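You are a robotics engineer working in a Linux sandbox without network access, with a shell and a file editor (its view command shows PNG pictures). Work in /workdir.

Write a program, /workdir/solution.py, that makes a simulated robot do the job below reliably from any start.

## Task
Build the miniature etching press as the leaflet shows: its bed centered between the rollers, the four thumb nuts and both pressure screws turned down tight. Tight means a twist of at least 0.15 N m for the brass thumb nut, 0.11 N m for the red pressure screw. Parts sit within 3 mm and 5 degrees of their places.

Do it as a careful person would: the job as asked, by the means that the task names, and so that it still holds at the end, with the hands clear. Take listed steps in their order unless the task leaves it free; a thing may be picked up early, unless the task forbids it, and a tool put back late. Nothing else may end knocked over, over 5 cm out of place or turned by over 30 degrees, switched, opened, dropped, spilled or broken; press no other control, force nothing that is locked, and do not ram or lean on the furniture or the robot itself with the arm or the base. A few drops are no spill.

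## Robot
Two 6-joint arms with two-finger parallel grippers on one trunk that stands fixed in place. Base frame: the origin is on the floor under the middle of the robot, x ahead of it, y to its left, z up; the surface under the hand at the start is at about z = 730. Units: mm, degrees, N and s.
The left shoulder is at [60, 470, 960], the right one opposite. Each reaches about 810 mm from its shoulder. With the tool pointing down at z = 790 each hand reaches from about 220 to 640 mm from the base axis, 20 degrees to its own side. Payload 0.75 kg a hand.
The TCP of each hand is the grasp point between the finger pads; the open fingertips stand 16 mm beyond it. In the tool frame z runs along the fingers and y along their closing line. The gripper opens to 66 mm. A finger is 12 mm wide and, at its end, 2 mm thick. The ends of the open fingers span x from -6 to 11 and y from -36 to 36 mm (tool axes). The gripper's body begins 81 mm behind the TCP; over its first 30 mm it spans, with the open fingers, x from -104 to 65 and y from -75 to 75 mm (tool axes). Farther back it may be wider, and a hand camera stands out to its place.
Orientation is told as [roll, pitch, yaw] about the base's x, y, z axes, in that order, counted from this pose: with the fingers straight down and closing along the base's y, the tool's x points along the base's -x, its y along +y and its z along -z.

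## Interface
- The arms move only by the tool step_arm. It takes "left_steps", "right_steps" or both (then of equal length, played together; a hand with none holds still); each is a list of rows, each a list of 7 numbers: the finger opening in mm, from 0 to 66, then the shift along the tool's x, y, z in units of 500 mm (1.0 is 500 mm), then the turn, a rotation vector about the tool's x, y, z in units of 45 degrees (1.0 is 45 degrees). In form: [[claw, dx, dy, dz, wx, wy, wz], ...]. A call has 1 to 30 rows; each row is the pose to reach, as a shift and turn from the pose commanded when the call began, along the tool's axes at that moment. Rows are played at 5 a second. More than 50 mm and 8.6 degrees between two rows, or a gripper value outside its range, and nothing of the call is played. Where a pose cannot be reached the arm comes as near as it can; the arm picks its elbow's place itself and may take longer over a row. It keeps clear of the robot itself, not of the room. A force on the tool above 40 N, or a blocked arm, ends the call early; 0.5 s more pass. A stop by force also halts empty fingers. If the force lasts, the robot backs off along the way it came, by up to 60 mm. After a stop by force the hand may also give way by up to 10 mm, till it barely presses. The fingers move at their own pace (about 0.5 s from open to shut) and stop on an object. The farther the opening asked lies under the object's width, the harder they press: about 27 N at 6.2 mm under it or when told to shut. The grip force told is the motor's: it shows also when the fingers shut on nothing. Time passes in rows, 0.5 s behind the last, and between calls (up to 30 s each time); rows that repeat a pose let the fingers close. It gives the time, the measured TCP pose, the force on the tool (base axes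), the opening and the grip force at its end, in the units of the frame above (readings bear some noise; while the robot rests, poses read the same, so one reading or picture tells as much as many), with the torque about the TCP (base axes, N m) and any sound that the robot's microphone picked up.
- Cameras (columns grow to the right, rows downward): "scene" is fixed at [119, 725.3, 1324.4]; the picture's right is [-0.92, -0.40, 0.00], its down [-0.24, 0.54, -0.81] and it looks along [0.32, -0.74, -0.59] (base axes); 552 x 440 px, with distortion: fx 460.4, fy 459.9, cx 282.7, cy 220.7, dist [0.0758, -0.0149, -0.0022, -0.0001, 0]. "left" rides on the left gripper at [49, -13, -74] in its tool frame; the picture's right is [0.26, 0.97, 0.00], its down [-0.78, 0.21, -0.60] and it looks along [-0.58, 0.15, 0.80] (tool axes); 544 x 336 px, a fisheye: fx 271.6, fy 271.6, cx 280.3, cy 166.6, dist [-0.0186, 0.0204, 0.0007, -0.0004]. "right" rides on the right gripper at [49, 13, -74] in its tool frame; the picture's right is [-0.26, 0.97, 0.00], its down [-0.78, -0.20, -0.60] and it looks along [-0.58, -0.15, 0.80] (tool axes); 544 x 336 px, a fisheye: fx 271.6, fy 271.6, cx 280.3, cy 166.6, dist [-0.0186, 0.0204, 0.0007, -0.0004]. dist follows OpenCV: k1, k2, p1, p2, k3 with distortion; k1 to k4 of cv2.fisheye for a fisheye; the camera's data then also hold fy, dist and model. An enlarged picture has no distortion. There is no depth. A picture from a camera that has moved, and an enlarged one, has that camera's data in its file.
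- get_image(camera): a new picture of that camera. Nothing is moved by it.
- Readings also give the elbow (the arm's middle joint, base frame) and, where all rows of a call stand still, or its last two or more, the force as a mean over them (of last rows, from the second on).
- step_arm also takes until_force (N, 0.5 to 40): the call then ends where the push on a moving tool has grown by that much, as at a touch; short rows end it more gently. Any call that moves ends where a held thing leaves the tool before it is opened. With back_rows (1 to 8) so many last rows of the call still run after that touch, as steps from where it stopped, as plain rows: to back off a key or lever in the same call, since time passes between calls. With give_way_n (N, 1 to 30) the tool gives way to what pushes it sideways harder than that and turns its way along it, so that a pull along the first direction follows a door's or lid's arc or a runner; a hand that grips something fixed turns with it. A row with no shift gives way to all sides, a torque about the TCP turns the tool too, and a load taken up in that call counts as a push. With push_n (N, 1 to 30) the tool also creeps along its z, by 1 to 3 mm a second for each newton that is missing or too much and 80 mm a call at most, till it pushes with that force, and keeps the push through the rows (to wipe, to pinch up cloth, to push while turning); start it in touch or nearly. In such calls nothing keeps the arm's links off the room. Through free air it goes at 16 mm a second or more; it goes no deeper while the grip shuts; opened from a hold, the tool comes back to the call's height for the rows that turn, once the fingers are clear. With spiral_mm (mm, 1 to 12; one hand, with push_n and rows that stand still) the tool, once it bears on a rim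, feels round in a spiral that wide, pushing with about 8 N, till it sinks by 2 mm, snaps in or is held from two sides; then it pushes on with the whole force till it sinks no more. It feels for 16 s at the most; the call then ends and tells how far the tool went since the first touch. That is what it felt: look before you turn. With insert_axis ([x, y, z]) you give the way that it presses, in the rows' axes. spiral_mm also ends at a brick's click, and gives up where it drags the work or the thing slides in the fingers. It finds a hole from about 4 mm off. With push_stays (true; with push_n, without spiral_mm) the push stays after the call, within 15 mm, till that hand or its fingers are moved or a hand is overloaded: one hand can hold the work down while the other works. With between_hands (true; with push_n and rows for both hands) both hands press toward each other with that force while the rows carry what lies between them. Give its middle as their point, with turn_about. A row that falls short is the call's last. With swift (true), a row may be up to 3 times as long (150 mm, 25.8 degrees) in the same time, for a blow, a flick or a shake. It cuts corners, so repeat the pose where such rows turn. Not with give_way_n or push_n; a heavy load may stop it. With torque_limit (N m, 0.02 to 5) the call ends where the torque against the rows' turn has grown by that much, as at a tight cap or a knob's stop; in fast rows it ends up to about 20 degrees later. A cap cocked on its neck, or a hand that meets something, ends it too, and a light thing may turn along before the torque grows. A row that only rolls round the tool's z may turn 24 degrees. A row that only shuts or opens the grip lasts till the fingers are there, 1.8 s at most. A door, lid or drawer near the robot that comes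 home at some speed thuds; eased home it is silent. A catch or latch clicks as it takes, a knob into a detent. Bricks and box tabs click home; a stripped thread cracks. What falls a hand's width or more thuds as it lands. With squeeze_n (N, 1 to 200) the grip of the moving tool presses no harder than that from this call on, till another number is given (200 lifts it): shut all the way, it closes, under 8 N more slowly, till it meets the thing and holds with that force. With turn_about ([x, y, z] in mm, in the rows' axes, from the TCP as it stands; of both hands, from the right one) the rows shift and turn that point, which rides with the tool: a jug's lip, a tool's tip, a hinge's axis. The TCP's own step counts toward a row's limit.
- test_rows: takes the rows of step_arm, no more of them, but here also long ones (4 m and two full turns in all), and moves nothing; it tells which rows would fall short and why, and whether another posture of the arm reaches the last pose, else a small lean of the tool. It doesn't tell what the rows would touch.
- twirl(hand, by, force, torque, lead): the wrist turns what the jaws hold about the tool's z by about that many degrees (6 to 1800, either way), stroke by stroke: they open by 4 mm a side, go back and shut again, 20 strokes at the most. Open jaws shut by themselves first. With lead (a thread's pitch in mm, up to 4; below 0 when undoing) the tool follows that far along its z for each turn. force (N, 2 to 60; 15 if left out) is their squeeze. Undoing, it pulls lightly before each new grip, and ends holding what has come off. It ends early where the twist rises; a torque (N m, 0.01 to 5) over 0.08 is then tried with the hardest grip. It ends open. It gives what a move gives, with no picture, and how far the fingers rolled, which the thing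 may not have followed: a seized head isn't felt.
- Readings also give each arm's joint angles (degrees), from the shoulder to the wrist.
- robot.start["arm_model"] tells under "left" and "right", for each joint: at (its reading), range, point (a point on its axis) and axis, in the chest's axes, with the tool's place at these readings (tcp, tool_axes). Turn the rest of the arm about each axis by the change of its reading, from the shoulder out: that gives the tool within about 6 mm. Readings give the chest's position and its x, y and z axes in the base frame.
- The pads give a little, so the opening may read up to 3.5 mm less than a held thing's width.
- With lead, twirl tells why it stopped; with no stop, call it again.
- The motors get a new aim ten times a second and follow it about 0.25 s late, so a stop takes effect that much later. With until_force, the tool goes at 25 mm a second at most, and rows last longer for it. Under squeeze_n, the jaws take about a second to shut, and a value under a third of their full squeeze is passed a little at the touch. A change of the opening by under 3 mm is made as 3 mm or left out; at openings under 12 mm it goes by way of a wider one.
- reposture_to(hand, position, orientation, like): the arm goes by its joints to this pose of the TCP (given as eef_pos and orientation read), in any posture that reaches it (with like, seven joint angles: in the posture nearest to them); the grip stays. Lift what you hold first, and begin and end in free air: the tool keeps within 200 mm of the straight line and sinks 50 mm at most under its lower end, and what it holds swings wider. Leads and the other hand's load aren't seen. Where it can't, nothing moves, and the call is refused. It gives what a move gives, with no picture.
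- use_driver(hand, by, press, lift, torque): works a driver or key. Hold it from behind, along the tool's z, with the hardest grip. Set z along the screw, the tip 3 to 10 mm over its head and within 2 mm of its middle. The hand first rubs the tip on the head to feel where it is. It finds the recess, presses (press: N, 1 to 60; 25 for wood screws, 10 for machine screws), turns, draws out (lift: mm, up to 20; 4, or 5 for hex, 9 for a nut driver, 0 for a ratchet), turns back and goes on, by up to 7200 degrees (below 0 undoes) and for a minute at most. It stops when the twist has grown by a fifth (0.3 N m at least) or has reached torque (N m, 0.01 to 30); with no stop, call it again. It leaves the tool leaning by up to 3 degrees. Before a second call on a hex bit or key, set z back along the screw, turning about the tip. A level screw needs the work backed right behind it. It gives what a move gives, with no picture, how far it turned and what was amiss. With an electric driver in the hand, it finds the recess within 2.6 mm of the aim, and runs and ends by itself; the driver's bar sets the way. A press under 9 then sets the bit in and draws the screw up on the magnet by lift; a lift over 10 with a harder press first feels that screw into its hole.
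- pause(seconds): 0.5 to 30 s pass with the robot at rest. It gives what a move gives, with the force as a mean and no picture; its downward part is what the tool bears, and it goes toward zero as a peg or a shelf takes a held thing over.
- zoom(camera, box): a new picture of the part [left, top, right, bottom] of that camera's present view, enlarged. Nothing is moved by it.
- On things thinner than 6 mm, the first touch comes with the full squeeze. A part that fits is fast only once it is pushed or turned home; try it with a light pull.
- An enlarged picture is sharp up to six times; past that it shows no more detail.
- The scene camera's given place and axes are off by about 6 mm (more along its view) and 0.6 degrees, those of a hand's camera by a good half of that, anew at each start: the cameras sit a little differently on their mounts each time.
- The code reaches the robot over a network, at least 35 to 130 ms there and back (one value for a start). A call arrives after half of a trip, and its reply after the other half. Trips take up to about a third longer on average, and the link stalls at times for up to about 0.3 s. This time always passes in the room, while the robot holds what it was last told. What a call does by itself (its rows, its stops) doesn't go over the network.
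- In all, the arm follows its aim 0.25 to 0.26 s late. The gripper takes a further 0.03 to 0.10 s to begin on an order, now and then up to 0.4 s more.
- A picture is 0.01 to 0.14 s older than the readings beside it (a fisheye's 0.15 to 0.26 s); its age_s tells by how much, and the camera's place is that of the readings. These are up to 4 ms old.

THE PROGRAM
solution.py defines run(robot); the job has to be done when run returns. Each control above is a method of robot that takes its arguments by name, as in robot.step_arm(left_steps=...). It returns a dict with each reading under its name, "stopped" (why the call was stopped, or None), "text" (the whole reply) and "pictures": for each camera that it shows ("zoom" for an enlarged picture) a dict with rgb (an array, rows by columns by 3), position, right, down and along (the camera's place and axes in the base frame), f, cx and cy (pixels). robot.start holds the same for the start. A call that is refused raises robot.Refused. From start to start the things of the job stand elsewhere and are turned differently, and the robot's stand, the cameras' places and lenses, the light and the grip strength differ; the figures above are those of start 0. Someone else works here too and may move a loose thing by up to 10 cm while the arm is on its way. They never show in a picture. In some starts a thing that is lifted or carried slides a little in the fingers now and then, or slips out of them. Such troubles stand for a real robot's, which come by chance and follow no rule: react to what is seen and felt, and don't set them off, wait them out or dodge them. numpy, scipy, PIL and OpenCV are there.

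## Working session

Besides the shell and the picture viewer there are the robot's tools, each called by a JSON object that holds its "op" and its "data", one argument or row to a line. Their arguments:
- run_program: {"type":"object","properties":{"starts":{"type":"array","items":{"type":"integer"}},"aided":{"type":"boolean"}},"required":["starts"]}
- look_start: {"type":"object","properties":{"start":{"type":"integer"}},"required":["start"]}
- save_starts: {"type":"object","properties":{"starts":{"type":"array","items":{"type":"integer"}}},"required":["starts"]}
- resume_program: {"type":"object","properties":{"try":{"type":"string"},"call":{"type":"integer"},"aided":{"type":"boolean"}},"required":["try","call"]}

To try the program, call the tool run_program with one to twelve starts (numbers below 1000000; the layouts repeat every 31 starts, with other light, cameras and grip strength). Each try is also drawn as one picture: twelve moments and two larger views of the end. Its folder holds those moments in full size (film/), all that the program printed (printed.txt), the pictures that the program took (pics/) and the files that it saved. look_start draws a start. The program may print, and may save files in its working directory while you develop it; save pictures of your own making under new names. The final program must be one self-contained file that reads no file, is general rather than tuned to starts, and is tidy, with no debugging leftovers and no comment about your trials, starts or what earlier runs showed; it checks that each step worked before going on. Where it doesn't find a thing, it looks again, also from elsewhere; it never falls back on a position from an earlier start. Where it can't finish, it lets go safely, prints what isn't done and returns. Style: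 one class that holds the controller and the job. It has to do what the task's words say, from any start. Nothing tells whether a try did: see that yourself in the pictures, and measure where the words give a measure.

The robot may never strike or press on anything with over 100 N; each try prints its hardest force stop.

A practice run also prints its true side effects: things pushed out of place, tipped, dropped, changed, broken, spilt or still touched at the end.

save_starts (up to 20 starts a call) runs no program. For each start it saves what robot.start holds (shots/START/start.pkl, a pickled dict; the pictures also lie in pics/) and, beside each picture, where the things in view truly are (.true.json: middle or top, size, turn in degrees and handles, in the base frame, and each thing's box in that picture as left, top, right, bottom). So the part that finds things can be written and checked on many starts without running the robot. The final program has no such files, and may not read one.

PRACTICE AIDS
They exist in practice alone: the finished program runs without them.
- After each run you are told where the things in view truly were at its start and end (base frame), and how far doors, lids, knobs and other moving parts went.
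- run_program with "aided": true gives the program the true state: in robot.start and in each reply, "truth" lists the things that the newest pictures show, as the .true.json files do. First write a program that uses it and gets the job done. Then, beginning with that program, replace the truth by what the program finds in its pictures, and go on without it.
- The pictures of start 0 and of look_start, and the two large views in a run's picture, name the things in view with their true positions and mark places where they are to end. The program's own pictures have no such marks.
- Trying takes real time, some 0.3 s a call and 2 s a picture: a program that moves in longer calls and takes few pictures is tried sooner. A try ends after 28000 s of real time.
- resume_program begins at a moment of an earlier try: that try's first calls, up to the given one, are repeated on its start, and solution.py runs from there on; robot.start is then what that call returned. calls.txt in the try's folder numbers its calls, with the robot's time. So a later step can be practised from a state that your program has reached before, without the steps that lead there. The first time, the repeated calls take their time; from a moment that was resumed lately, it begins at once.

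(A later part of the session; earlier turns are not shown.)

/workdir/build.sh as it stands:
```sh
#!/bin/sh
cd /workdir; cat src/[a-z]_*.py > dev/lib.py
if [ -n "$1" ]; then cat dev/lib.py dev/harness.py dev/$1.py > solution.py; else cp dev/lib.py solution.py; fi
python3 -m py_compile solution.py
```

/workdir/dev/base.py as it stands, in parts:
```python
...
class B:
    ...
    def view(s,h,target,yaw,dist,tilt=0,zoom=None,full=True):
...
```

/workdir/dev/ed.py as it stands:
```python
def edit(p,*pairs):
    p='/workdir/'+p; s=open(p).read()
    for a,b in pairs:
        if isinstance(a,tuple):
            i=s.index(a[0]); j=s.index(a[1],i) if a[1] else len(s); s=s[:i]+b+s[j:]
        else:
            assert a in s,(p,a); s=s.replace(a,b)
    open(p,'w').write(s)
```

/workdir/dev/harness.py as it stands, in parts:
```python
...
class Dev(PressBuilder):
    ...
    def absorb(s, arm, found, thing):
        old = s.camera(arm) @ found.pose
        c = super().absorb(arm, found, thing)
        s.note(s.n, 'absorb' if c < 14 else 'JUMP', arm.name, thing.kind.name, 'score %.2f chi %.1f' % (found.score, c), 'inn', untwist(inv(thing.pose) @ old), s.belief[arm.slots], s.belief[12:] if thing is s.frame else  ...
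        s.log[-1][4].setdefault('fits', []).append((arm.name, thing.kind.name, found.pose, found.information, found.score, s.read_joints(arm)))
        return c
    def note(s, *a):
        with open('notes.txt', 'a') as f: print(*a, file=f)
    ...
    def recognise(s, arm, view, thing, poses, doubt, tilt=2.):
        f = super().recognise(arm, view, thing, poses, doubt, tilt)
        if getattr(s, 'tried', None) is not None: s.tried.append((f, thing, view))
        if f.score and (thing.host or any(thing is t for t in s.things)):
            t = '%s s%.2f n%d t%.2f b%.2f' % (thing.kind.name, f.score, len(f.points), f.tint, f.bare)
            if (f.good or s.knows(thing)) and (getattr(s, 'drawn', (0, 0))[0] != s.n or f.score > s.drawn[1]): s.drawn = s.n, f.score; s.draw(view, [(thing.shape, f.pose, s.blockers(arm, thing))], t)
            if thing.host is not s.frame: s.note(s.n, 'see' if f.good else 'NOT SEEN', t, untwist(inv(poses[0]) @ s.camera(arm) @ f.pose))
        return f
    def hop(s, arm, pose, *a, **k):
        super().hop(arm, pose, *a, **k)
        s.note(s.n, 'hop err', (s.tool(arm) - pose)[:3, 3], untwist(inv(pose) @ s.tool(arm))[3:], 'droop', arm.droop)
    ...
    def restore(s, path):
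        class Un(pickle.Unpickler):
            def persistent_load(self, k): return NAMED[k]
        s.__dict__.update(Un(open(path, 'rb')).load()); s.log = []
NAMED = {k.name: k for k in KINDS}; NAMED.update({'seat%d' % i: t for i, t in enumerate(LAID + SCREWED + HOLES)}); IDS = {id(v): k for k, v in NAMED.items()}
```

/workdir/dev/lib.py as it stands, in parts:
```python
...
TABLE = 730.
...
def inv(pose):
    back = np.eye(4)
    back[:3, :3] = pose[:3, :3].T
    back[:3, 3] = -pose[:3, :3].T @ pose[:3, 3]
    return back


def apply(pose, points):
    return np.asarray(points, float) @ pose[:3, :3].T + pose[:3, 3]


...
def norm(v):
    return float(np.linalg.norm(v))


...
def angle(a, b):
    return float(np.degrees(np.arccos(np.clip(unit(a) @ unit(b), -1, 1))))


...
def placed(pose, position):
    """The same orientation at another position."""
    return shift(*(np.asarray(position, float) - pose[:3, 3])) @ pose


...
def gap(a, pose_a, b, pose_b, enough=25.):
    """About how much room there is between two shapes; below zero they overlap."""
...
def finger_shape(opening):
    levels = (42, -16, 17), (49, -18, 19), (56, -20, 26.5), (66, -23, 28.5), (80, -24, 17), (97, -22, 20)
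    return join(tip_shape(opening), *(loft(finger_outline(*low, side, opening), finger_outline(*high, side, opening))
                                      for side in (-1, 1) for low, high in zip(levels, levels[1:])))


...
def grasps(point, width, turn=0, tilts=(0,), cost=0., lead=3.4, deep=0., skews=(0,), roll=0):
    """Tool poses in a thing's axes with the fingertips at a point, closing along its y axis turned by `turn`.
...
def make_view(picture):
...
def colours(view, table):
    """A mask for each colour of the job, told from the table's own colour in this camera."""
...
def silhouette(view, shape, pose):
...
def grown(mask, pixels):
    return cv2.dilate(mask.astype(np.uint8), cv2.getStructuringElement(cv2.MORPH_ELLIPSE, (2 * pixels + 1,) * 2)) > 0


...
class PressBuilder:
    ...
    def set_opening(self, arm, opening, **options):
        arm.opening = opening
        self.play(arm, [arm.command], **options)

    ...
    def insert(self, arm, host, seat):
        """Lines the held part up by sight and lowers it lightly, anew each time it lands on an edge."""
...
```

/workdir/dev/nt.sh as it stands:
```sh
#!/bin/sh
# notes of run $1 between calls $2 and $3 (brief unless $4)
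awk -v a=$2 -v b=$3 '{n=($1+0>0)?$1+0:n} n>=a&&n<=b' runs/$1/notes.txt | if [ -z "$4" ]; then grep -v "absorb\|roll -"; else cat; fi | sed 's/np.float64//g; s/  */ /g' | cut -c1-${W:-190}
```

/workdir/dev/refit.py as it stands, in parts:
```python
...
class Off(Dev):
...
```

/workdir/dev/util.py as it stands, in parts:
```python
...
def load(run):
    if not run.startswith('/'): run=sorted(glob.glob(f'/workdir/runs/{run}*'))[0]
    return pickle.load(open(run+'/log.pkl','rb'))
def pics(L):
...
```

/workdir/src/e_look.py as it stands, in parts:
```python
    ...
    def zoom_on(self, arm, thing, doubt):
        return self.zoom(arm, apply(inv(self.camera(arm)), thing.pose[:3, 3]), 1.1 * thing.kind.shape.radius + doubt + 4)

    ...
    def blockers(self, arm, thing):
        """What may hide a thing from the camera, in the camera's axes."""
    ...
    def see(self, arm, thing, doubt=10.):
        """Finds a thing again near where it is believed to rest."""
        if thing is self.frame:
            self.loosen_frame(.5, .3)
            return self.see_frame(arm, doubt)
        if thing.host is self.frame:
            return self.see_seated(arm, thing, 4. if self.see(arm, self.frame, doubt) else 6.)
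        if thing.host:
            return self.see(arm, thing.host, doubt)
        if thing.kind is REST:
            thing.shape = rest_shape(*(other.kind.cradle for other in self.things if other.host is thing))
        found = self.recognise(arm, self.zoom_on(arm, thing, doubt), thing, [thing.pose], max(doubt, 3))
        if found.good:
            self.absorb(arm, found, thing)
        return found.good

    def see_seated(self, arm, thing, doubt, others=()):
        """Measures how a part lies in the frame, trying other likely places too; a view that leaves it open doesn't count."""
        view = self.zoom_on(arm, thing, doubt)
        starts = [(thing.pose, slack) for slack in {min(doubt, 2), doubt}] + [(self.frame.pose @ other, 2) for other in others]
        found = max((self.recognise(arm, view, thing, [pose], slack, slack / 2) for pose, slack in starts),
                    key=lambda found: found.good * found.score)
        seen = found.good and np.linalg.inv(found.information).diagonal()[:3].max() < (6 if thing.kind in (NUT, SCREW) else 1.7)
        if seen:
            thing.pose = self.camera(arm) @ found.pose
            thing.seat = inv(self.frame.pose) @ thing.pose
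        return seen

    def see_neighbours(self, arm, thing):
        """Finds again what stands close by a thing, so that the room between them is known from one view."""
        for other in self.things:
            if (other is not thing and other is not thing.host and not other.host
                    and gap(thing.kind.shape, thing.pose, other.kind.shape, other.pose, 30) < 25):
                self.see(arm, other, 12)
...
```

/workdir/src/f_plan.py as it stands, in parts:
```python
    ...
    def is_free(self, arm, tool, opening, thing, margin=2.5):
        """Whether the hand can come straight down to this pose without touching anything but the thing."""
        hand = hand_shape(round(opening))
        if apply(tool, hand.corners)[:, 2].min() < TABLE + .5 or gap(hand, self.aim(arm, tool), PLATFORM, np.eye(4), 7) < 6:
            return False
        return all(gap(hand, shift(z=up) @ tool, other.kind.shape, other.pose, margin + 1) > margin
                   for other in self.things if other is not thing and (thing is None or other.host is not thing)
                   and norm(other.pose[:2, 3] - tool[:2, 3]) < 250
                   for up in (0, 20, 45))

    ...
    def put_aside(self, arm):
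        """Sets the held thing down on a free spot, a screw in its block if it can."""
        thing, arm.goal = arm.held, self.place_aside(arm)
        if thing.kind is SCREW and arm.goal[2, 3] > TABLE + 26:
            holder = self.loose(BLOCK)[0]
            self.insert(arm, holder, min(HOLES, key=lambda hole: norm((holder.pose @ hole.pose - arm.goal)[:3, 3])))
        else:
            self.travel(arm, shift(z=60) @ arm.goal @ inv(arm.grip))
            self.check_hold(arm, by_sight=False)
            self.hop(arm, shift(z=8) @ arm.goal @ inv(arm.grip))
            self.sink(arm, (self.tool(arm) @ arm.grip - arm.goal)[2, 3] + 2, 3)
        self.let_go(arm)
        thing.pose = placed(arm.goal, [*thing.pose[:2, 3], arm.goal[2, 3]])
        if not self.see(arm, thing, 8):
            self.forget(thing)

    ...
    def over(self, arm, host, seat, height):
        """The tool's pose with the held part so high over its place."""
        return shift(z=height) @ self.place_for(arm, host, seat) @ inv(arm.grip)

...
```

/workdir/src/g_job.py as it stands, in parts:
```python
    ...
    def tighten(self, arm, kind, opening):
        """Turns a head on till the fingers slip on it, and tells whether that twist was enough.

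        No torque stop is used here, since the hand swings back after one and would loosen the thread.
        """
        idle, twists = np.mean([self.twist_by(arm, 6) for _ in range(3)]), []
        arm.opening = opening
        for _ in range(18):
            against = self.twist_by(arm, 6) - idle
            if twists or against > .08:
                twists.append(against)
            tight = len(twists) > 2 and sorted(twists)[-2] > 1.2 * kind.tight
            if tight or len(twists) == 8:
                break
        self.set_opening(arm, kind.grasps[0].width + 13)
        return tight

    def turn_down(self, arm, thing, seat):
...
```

View /workdir/pics/a.png

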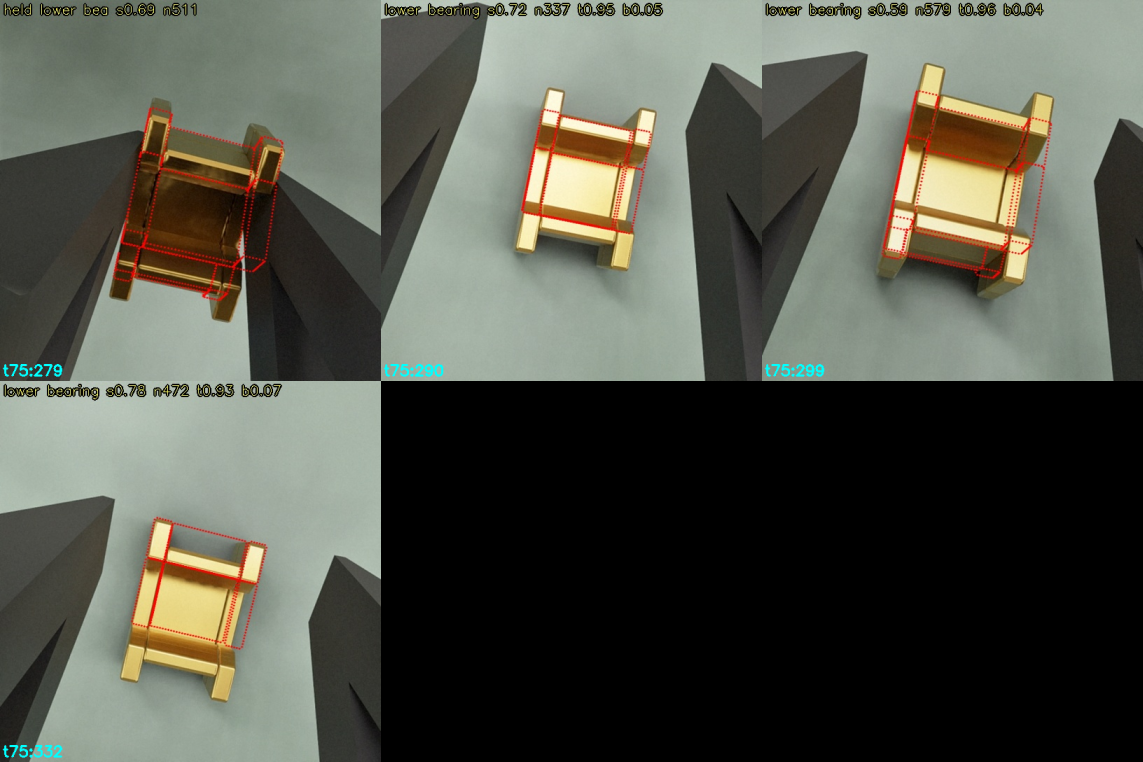

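```bash
cd /workdir && W=130 dev/nt.sh 045_start75 225 256 | grep -v "hop err\|let go\|rest options\| rise \|roll 6"; python3 - <<'EOF'
import sys; sys.path.insert(0,'dev')
from util import load
L=load('045_start75')
for e in L:
    if e[0] in (240,250,264,268,290,332,379,433,437,440,450) and e[3].get('truth'):
        tr=e[3]['truth']; tr=sum(tr.values(),[]) if isinstance(tr,dict) else tr
        print(e[0],[(t['centre'],t['yaw'],t.get('tilt')) for t in tr if 'lower' in t['name']])
EOF
```

```text
228 sink 60.4 short -0.7 moved [ 0.69 -0.03 -61.08] F [4.1, -8.4, 6.3]
228 inserted [ 0.61 0.03 -0.72 -0.16 -0.15 0.24]
233 see frame s0.87 n286 t0.90 b0.00 [ 0.25 -0.23 0.56 0.13 -0.11 0.03]
234 see_seated True s0.85 lower bearing [ -0.15 -42.35 27.57] tilt 0.4
234 seated 1 lower bearing [-0.15 -0.35 0.67] 0.4 TRUE [ 0.5 -43.2 27. ]
234 ==== MARK lay lower bearing t 314.6
234 -- take left lower bearing [545.35 -7.36 739. ] cost 5.0 tilt 30 t 314.6
238 see lower bearing s0.85 n618 t1.00 b0.00 [-1.71 0.12 -0.41 -0.42 -1.65 -0.41]
241 see lower bearing s0.85 n833 t1.00 b0.00 [ 0.21 -0.29 0.71 -0.33 -0.9 0.12]
243 see lower bearing s0.85 n711 t1.00 b0.00 [ 0.09 0.13 -0.03 0. -0.92 -0.1 ]
245 see lower bearing s0.85 n720 t1.00 b0.00 [-0.15 0.02 -0.02 -0.08 -0.83 0.01]
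248 sink 14.6 short -1.1 moved [ 1.05 -1.22 -15.72] F [-9.0, 10.6, 4.6]
251 held lower bea s0.78 n554 change [-0.18 0.02 0.31 -0.19 0.77 -0.16] pos [ 1.17 0.02 10.18] w 18.5
251 -- aside lower bearing
255 held lower bea s0.74 n553 change [-0.3 -0.01 -0.01 -0.03 0.69 -0.04] pos [ 1.43 0.01 10.04] w 18.5
240 [([275.0, -59.0, 757.0], 84.0, 0), ([546.0, -9.0, 739.0], -133.0, 0)]
250 [([275.0, -59.0, 757.0], 84.0, 0), ([547.0, -9.0, 780.0], -133.0, 1)]
264 [([275.0, -59.0, 757.0], 84.0, 0), ([279.0, 143.0, 739.0], -150.0, 0)]
268 [([275.0, -59.0, 757.0], 84.0, 0), ([279.0, 143.0, 739.0], -150.0, 0)]
290 [([275.0, -59.0, 757.0], 84.0, 0), ([482.0, 279.0, 739.0], 30.0, 0)]
332 [([275.0, -59.0, 757.0], 84.0, 0), ([475.0, 287.0, 739.0], 31.0, 0)]
379 [([275.0, -59.0, 757.0], 84.0, 0), ([479.0, 284.0, 739.0], 33.0, 0)]
433 [([275.0, -59.0, 757.0], 84.0, 0), ([502.0, 320.0, 744.0], 150.0, 90)]
437 [([275.0, -59.0, 757.0], 84.0, 0), ([502.0, 320.0, 744.0], 150.0, 90)]
440 [([275.0, -59.0, 757.0], 84.0, 0), ([502.0, 320.0, 744.0], 150.0, 90)]
450 [([275.0, -59.0, 757.0], 84.0, 0), ([502.0, 320.0, 744.0], 150.0, 90)]
```

```bash
cd /workdir && sed -n 1,40p dev/util.py; cat > /tmp/t5.py <<'EOF'
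exec(open('/workdir/dev/refit.py').read())
import collections
D=collections.defaultdict(list)
for run in sys.argv[1:]:
    L=load(run); d=glob.glob(f'/workdir/runs/{run}*')[0]
    s=Off.__new__(Off); s.restore(sorted(glob.glob(d+'/state_*'))[0])
    for i,e in enumerate(L):
        for (an,kn,pose,inf,score,q) in e[4].get('fits',[]):
            if kn in('frame','roller rest') or e[1]!='zoom': continue
            p=pics(L[max(0,i-8):i+1]).get(e[0])
            if not p: continue
            arm=s.left if an=='left' else s.right; view=make_view(p); kind=NAMED[kn]
            m=colours(view,arm.table)[kind.colour]; body=silhouette(view,kind.shape,pose)
            fing=grown(silhouette(view,finger_shape(p['read'][an+'_gripper_width']),inv(arm.eye)),6)
            m=m&~fing
            px=int(np.clip(5*view.f[0]/norm(pose[:3,3]),5,60))
            D[kn].append((round((m&grown(body,2)).sum()/((m&grown(body,px)).sum()+1),2),run[-2:],e[0],round(score,2)))
for k,a in D.items():
    a.sort(); print(k,len(a),'pct',np.percentile([x[0] for x in a],[10,25,50]),*['%.2f@%s:%d'%x[:3] for x in a[:28 if k=='lower bearing' else 8]])
EOF
python3 /tmp/t5.py 045_start75 045_start62 045_start69 044_start71 044_start63
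```

```text
import pickle,cv2,numpy as np,glob
def load(run):
    if not run.startswith('/'): run=sorted(glob.glob(f'/workdir/runs/{run}*'))[0]
    return pickle.load(open(run+'/log.pkl','rb'))
def pics(L):
    out={};last=None
    for e in L:
        n,name,kw,d,c=e[:5]
        if 'left_eef_pos' in d: last=d
        for k,p in d['pics'].items():
            if 'png' not in p: continue
            p=dict(p);p['rgb']=cv2.imdecode(p['png'],1)[:,:,::-1];p['cam']=kw.get('camera',k);p['read']=last;p['cmd']=c;p['n']=n
            out[n if n else k]=p
    return out
def mont(ims,out='/workdir/pics/a.png',cols=3,scale=1,labels=None,gamma=1):
    ims=[cv2.resize(np.ascontiguousarray(i),None,fx=scale,fy=scale,interpolation=cv2.INTER_AREA if scale<1 else cv2.INTER_CUBIC) for i in ims]
    w=max(i.shape[1] for i in ims);h=max(i.shape[0] for i in ims);rows=(len(ims)+cols-1)//cols
    M=np.zeros((h*rows,w*cols,3),np.uint8)
    for k,i in enumerate(ims):
        if gamma!=1: i=(255*(i/255.)**gamma).astype(np.uint8)
        if labels is not None: cv2.putText(i,str(labels[k]),(4,18),0,.6,(255,255,0),2)
        M[k//cols*h:k//cols*h+i.shape[0],k%cols*w:k%cols*w+i.shape[1]]=i
    cv2.imwrite(out,M[:,:,::-1])
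def draw(v,items,im=None,scale=1):
    """items: (shape,pose,blockers)"""
    from geo import apply
    im=(255*(v.rgb/255.)**.7).astype(np.uint8) if im is None else im
    if scale!=1: im=cv2.resize(im,None,fx=scale,fy=scale,interpolation=cv2.INTER_CUBIC)
    for k,(s,T,bl) in enumerate(items):
        p,w=v.visible(s,T,bl,spacing=4/scale**.5)
        if len(p)==0: continue
        for u in (v.project(apply(T,p))+.5)*scale-.5:
            cv2.circle(im,(int(u[0]*16),int(u[1]*16)),10,[(255,0,0),(255,255,0),(255,0,255),(0,255,0),(0,255,255)][k%5],-1,cv2.LINE_AA,4)
    return imTraceback (most recent call last):
  File "/tmp/t5.py", line 14, in <module>
    fing=grown(silhouette(view,finger_shape(p['read'][an+'_gripper_width']),inv(arm.eye)),6)
                                            ~~~~~~~~~^^^^^^^^^^^^^^^^^^^^^
TypeError: 'NoneType' object is not subscriptable
```

```bash
cd /workdir && sed -i "s/if not p: continue/if not p or not p['read']: continue/" /tmp/t5.py && python3 /tmp/t5.py 045_start75 045_start62 045_start69 044_start71 044_start63
```

```text
bed 42 pct [1. 1. 1.] 1.00@62:43 1.00@62:326 1.00@62:329 1.00@62:331 1.00@62:333 1.00@63:43 1.00@63:346 1.00@63:349
bridge 59 pct [1. 1. 1.] 0.99@62:520 0.99@71:598 1.00@62:51 1.00@62:52 1.00@62:472 1.00@62:482 1.00@62:485 1.00@62:488
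thumb nut 102 pct [0.99 0.99 1.  ] 0.99@62:559 0.99@62:561 0.99@62:671 0.99@62:673 0.99@62:758 0.99@62:762 0.99@62:824 0.99@63:93
lower bearing 127 pct [0.85 1.   1.  ] 0.77@75:290 0.78@75:332 0.78@75:408 0.79@75:379 0.79@75:433 0.82@75:297 0.82@75:299 0.82@75:339 0.83@75:341 0.83@75:386 0.83@75:415 0.84@75:311 0.85@75:313 0.85@75:356 0.85@75:358 0.85@75:388 0.86@75:417 0.86@75:437 0.89@75:383 0.90@75:294 0.90@75:308 0.90@75:336 0.90@75:412 0.96@75:353 0.97@75:271 0.98@75:264 0.98@75:273 0.99@63:229
upper bearing 64 pct [0.99 1.   1.  ] 0.98@69:548 0.98@71:491 0.98@71:532 0.98@71:535 0.99@71:46 0.99@71:555 0.99@75:718 0.99@75:723
screw block 8 pct [0.99 1.   1.  ] 0.99@71:86 0.99@71:1003 1.00@62:75 1.00@63:76 1.00@69:75 1.00@71:1075 1.00@71:1078 1.00@75:80
pressure screw 59 pct [0.99 1.   1.  ] 0.98@71:65 0.98@71:1014 0.98@71:1030 0.99@62:899 0.99@62:959 0.99@63:1008 0.99@63:1068 0.99@71:942
```

```bash
cd /workdir && cat > /tmp/ed1.py <<'EOF'
exec(open('dev/ed.py').read())
edit('src/e_look.py',
('''        found = self.recognise(arm, self.zoom_on(arm, thing, doubt), thing, [thing.pose], max(doubt, 3))
        if found.good:
            self.absorb(arm, found, thing)
        return found.good
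''','''        view = self.zoom_on(arm, thing, doubt)
        found = self.recognise(arm, view, thing, [thing.pose], max(doubt, 3))
        seen = found.good and not (thing.kind.handles and self.juts_out(arm, view, thing, found.pose))
        if seen:
            self.absorb(arm, found, thing)
        return seen

    def juts_out(self, arm, view, thing, pose):
        """Whether a thing's colour shows beyond its fit, as it does when the thing has tipped over."""
        mask, body = colours(view, arm.table)[thing.kind.colour], silhouette(view, thing.shape, pose)
        stray = mask & grown(body, int(min(5 * view.f[0] / norm(pose[:3, 3]), 60))) & ~grown(body, 2)
        for shape, place, _ in self.blockers(arm, thing):
            stray &= ~grown(silhouette(view, shape, place), 6)
        return stray.sum() > .08 * (mask & body).sum()
'''))
edit('src/f_plan.py',
('''        if apply(tool, hand.corners)[:, 2].min() < TABLE + .5 or gap(''','''        if apply(tool, hand.corners)[:, 2].min() < TABLE + min(margin - 2, .5) or gap('''),
('''        thing.pose = placed(arm.goal, [*thing.pose[:2, 3], arm.goal[2, 3]])
        if not self.see(arm, thing, 8):
''','''        thing.pose = placed(arm.goal, [*thing.pose[:2, 3], arm.goal[2, 3]])
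        if all(angle(thing.pose[2, :3], rest[2, :3]) > 1 for rest in thing.kind.rests) or not self.see(arm, thing, 8):
'''))
edit('src/g_job.py',
('''            tight = len(twists) > 2 and sorted(twists)[-2] > 1.2 * kind.tight
            if tight or len(twists) == 8:
                break
        self.set_opening(arm, kind.grasps[0].width + 13)
        return tight
''','''            reached = sorted(twists)[-2] / kind.tight if len(twists) > 2 else 0
            if reached > 1.5 or len(twists) == 8:
                break
        self.set_opening(arm, kind.grasps[0].width + 13)
        return reached > 1.2
'''))
edit('dev/harness.py',('''    def hop(s, arm, pose, *a, **k):''','''    def juts_out(s, *a):
        r = super().juts_out(*a)
        if r: s.note(s.n, 'JUTS OUT', a[2].kind.name)
        return r
    def hop(s, arm, pose, *a, **k):'''))
EOF
python3 /tmp/ed1.py && ./build.sh full && sed -n '/def resting_places/,/def free_holes/p' src/f_plan.py | grep -n "goals" 
```

```text
3:        kind, goals, room = thing.kind, [], self.room_for(thing)
5:            goals = [(0., holder.pose @ hole.pose) for holder in self.loose(BLOCK) for hole in self.free_holes(holder, thing)]
18:                            goals.append((costs[k] + (0 if rest[2, 2] > .9 else 30 + awry / 15), shift(*spots[k]) @ pose))
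19:        return sorted(goals, key=lambda goal: goal[0])
```

```bash
cd /workdir; ls; cat build.sh; wc -l src/*.py solution.py
```

```text
__pycache__
build.sh
dev
mont.py
pics
runs
shots
show.sh
solution.py
src
start0
#!/bin/sh
cd /workdir; cat src/[a-z]_*.py > dev/lib.py
if [ -n "$1" ]; then cat dev/lib.py dev/harness.py dev/$1.py > solution.py; else cp dev/lib.py solution.py; fi
python3 -m py_compile solution.py
   130 src/a_geo.py
   296 src/b_shape.py
   192 src/c_vis.py
   180 src/d_core.py
   389 src/e_look.py
   519 src/f_plan.py
   167 src/g_job.py
  2011 solution.py
  3884 total
```

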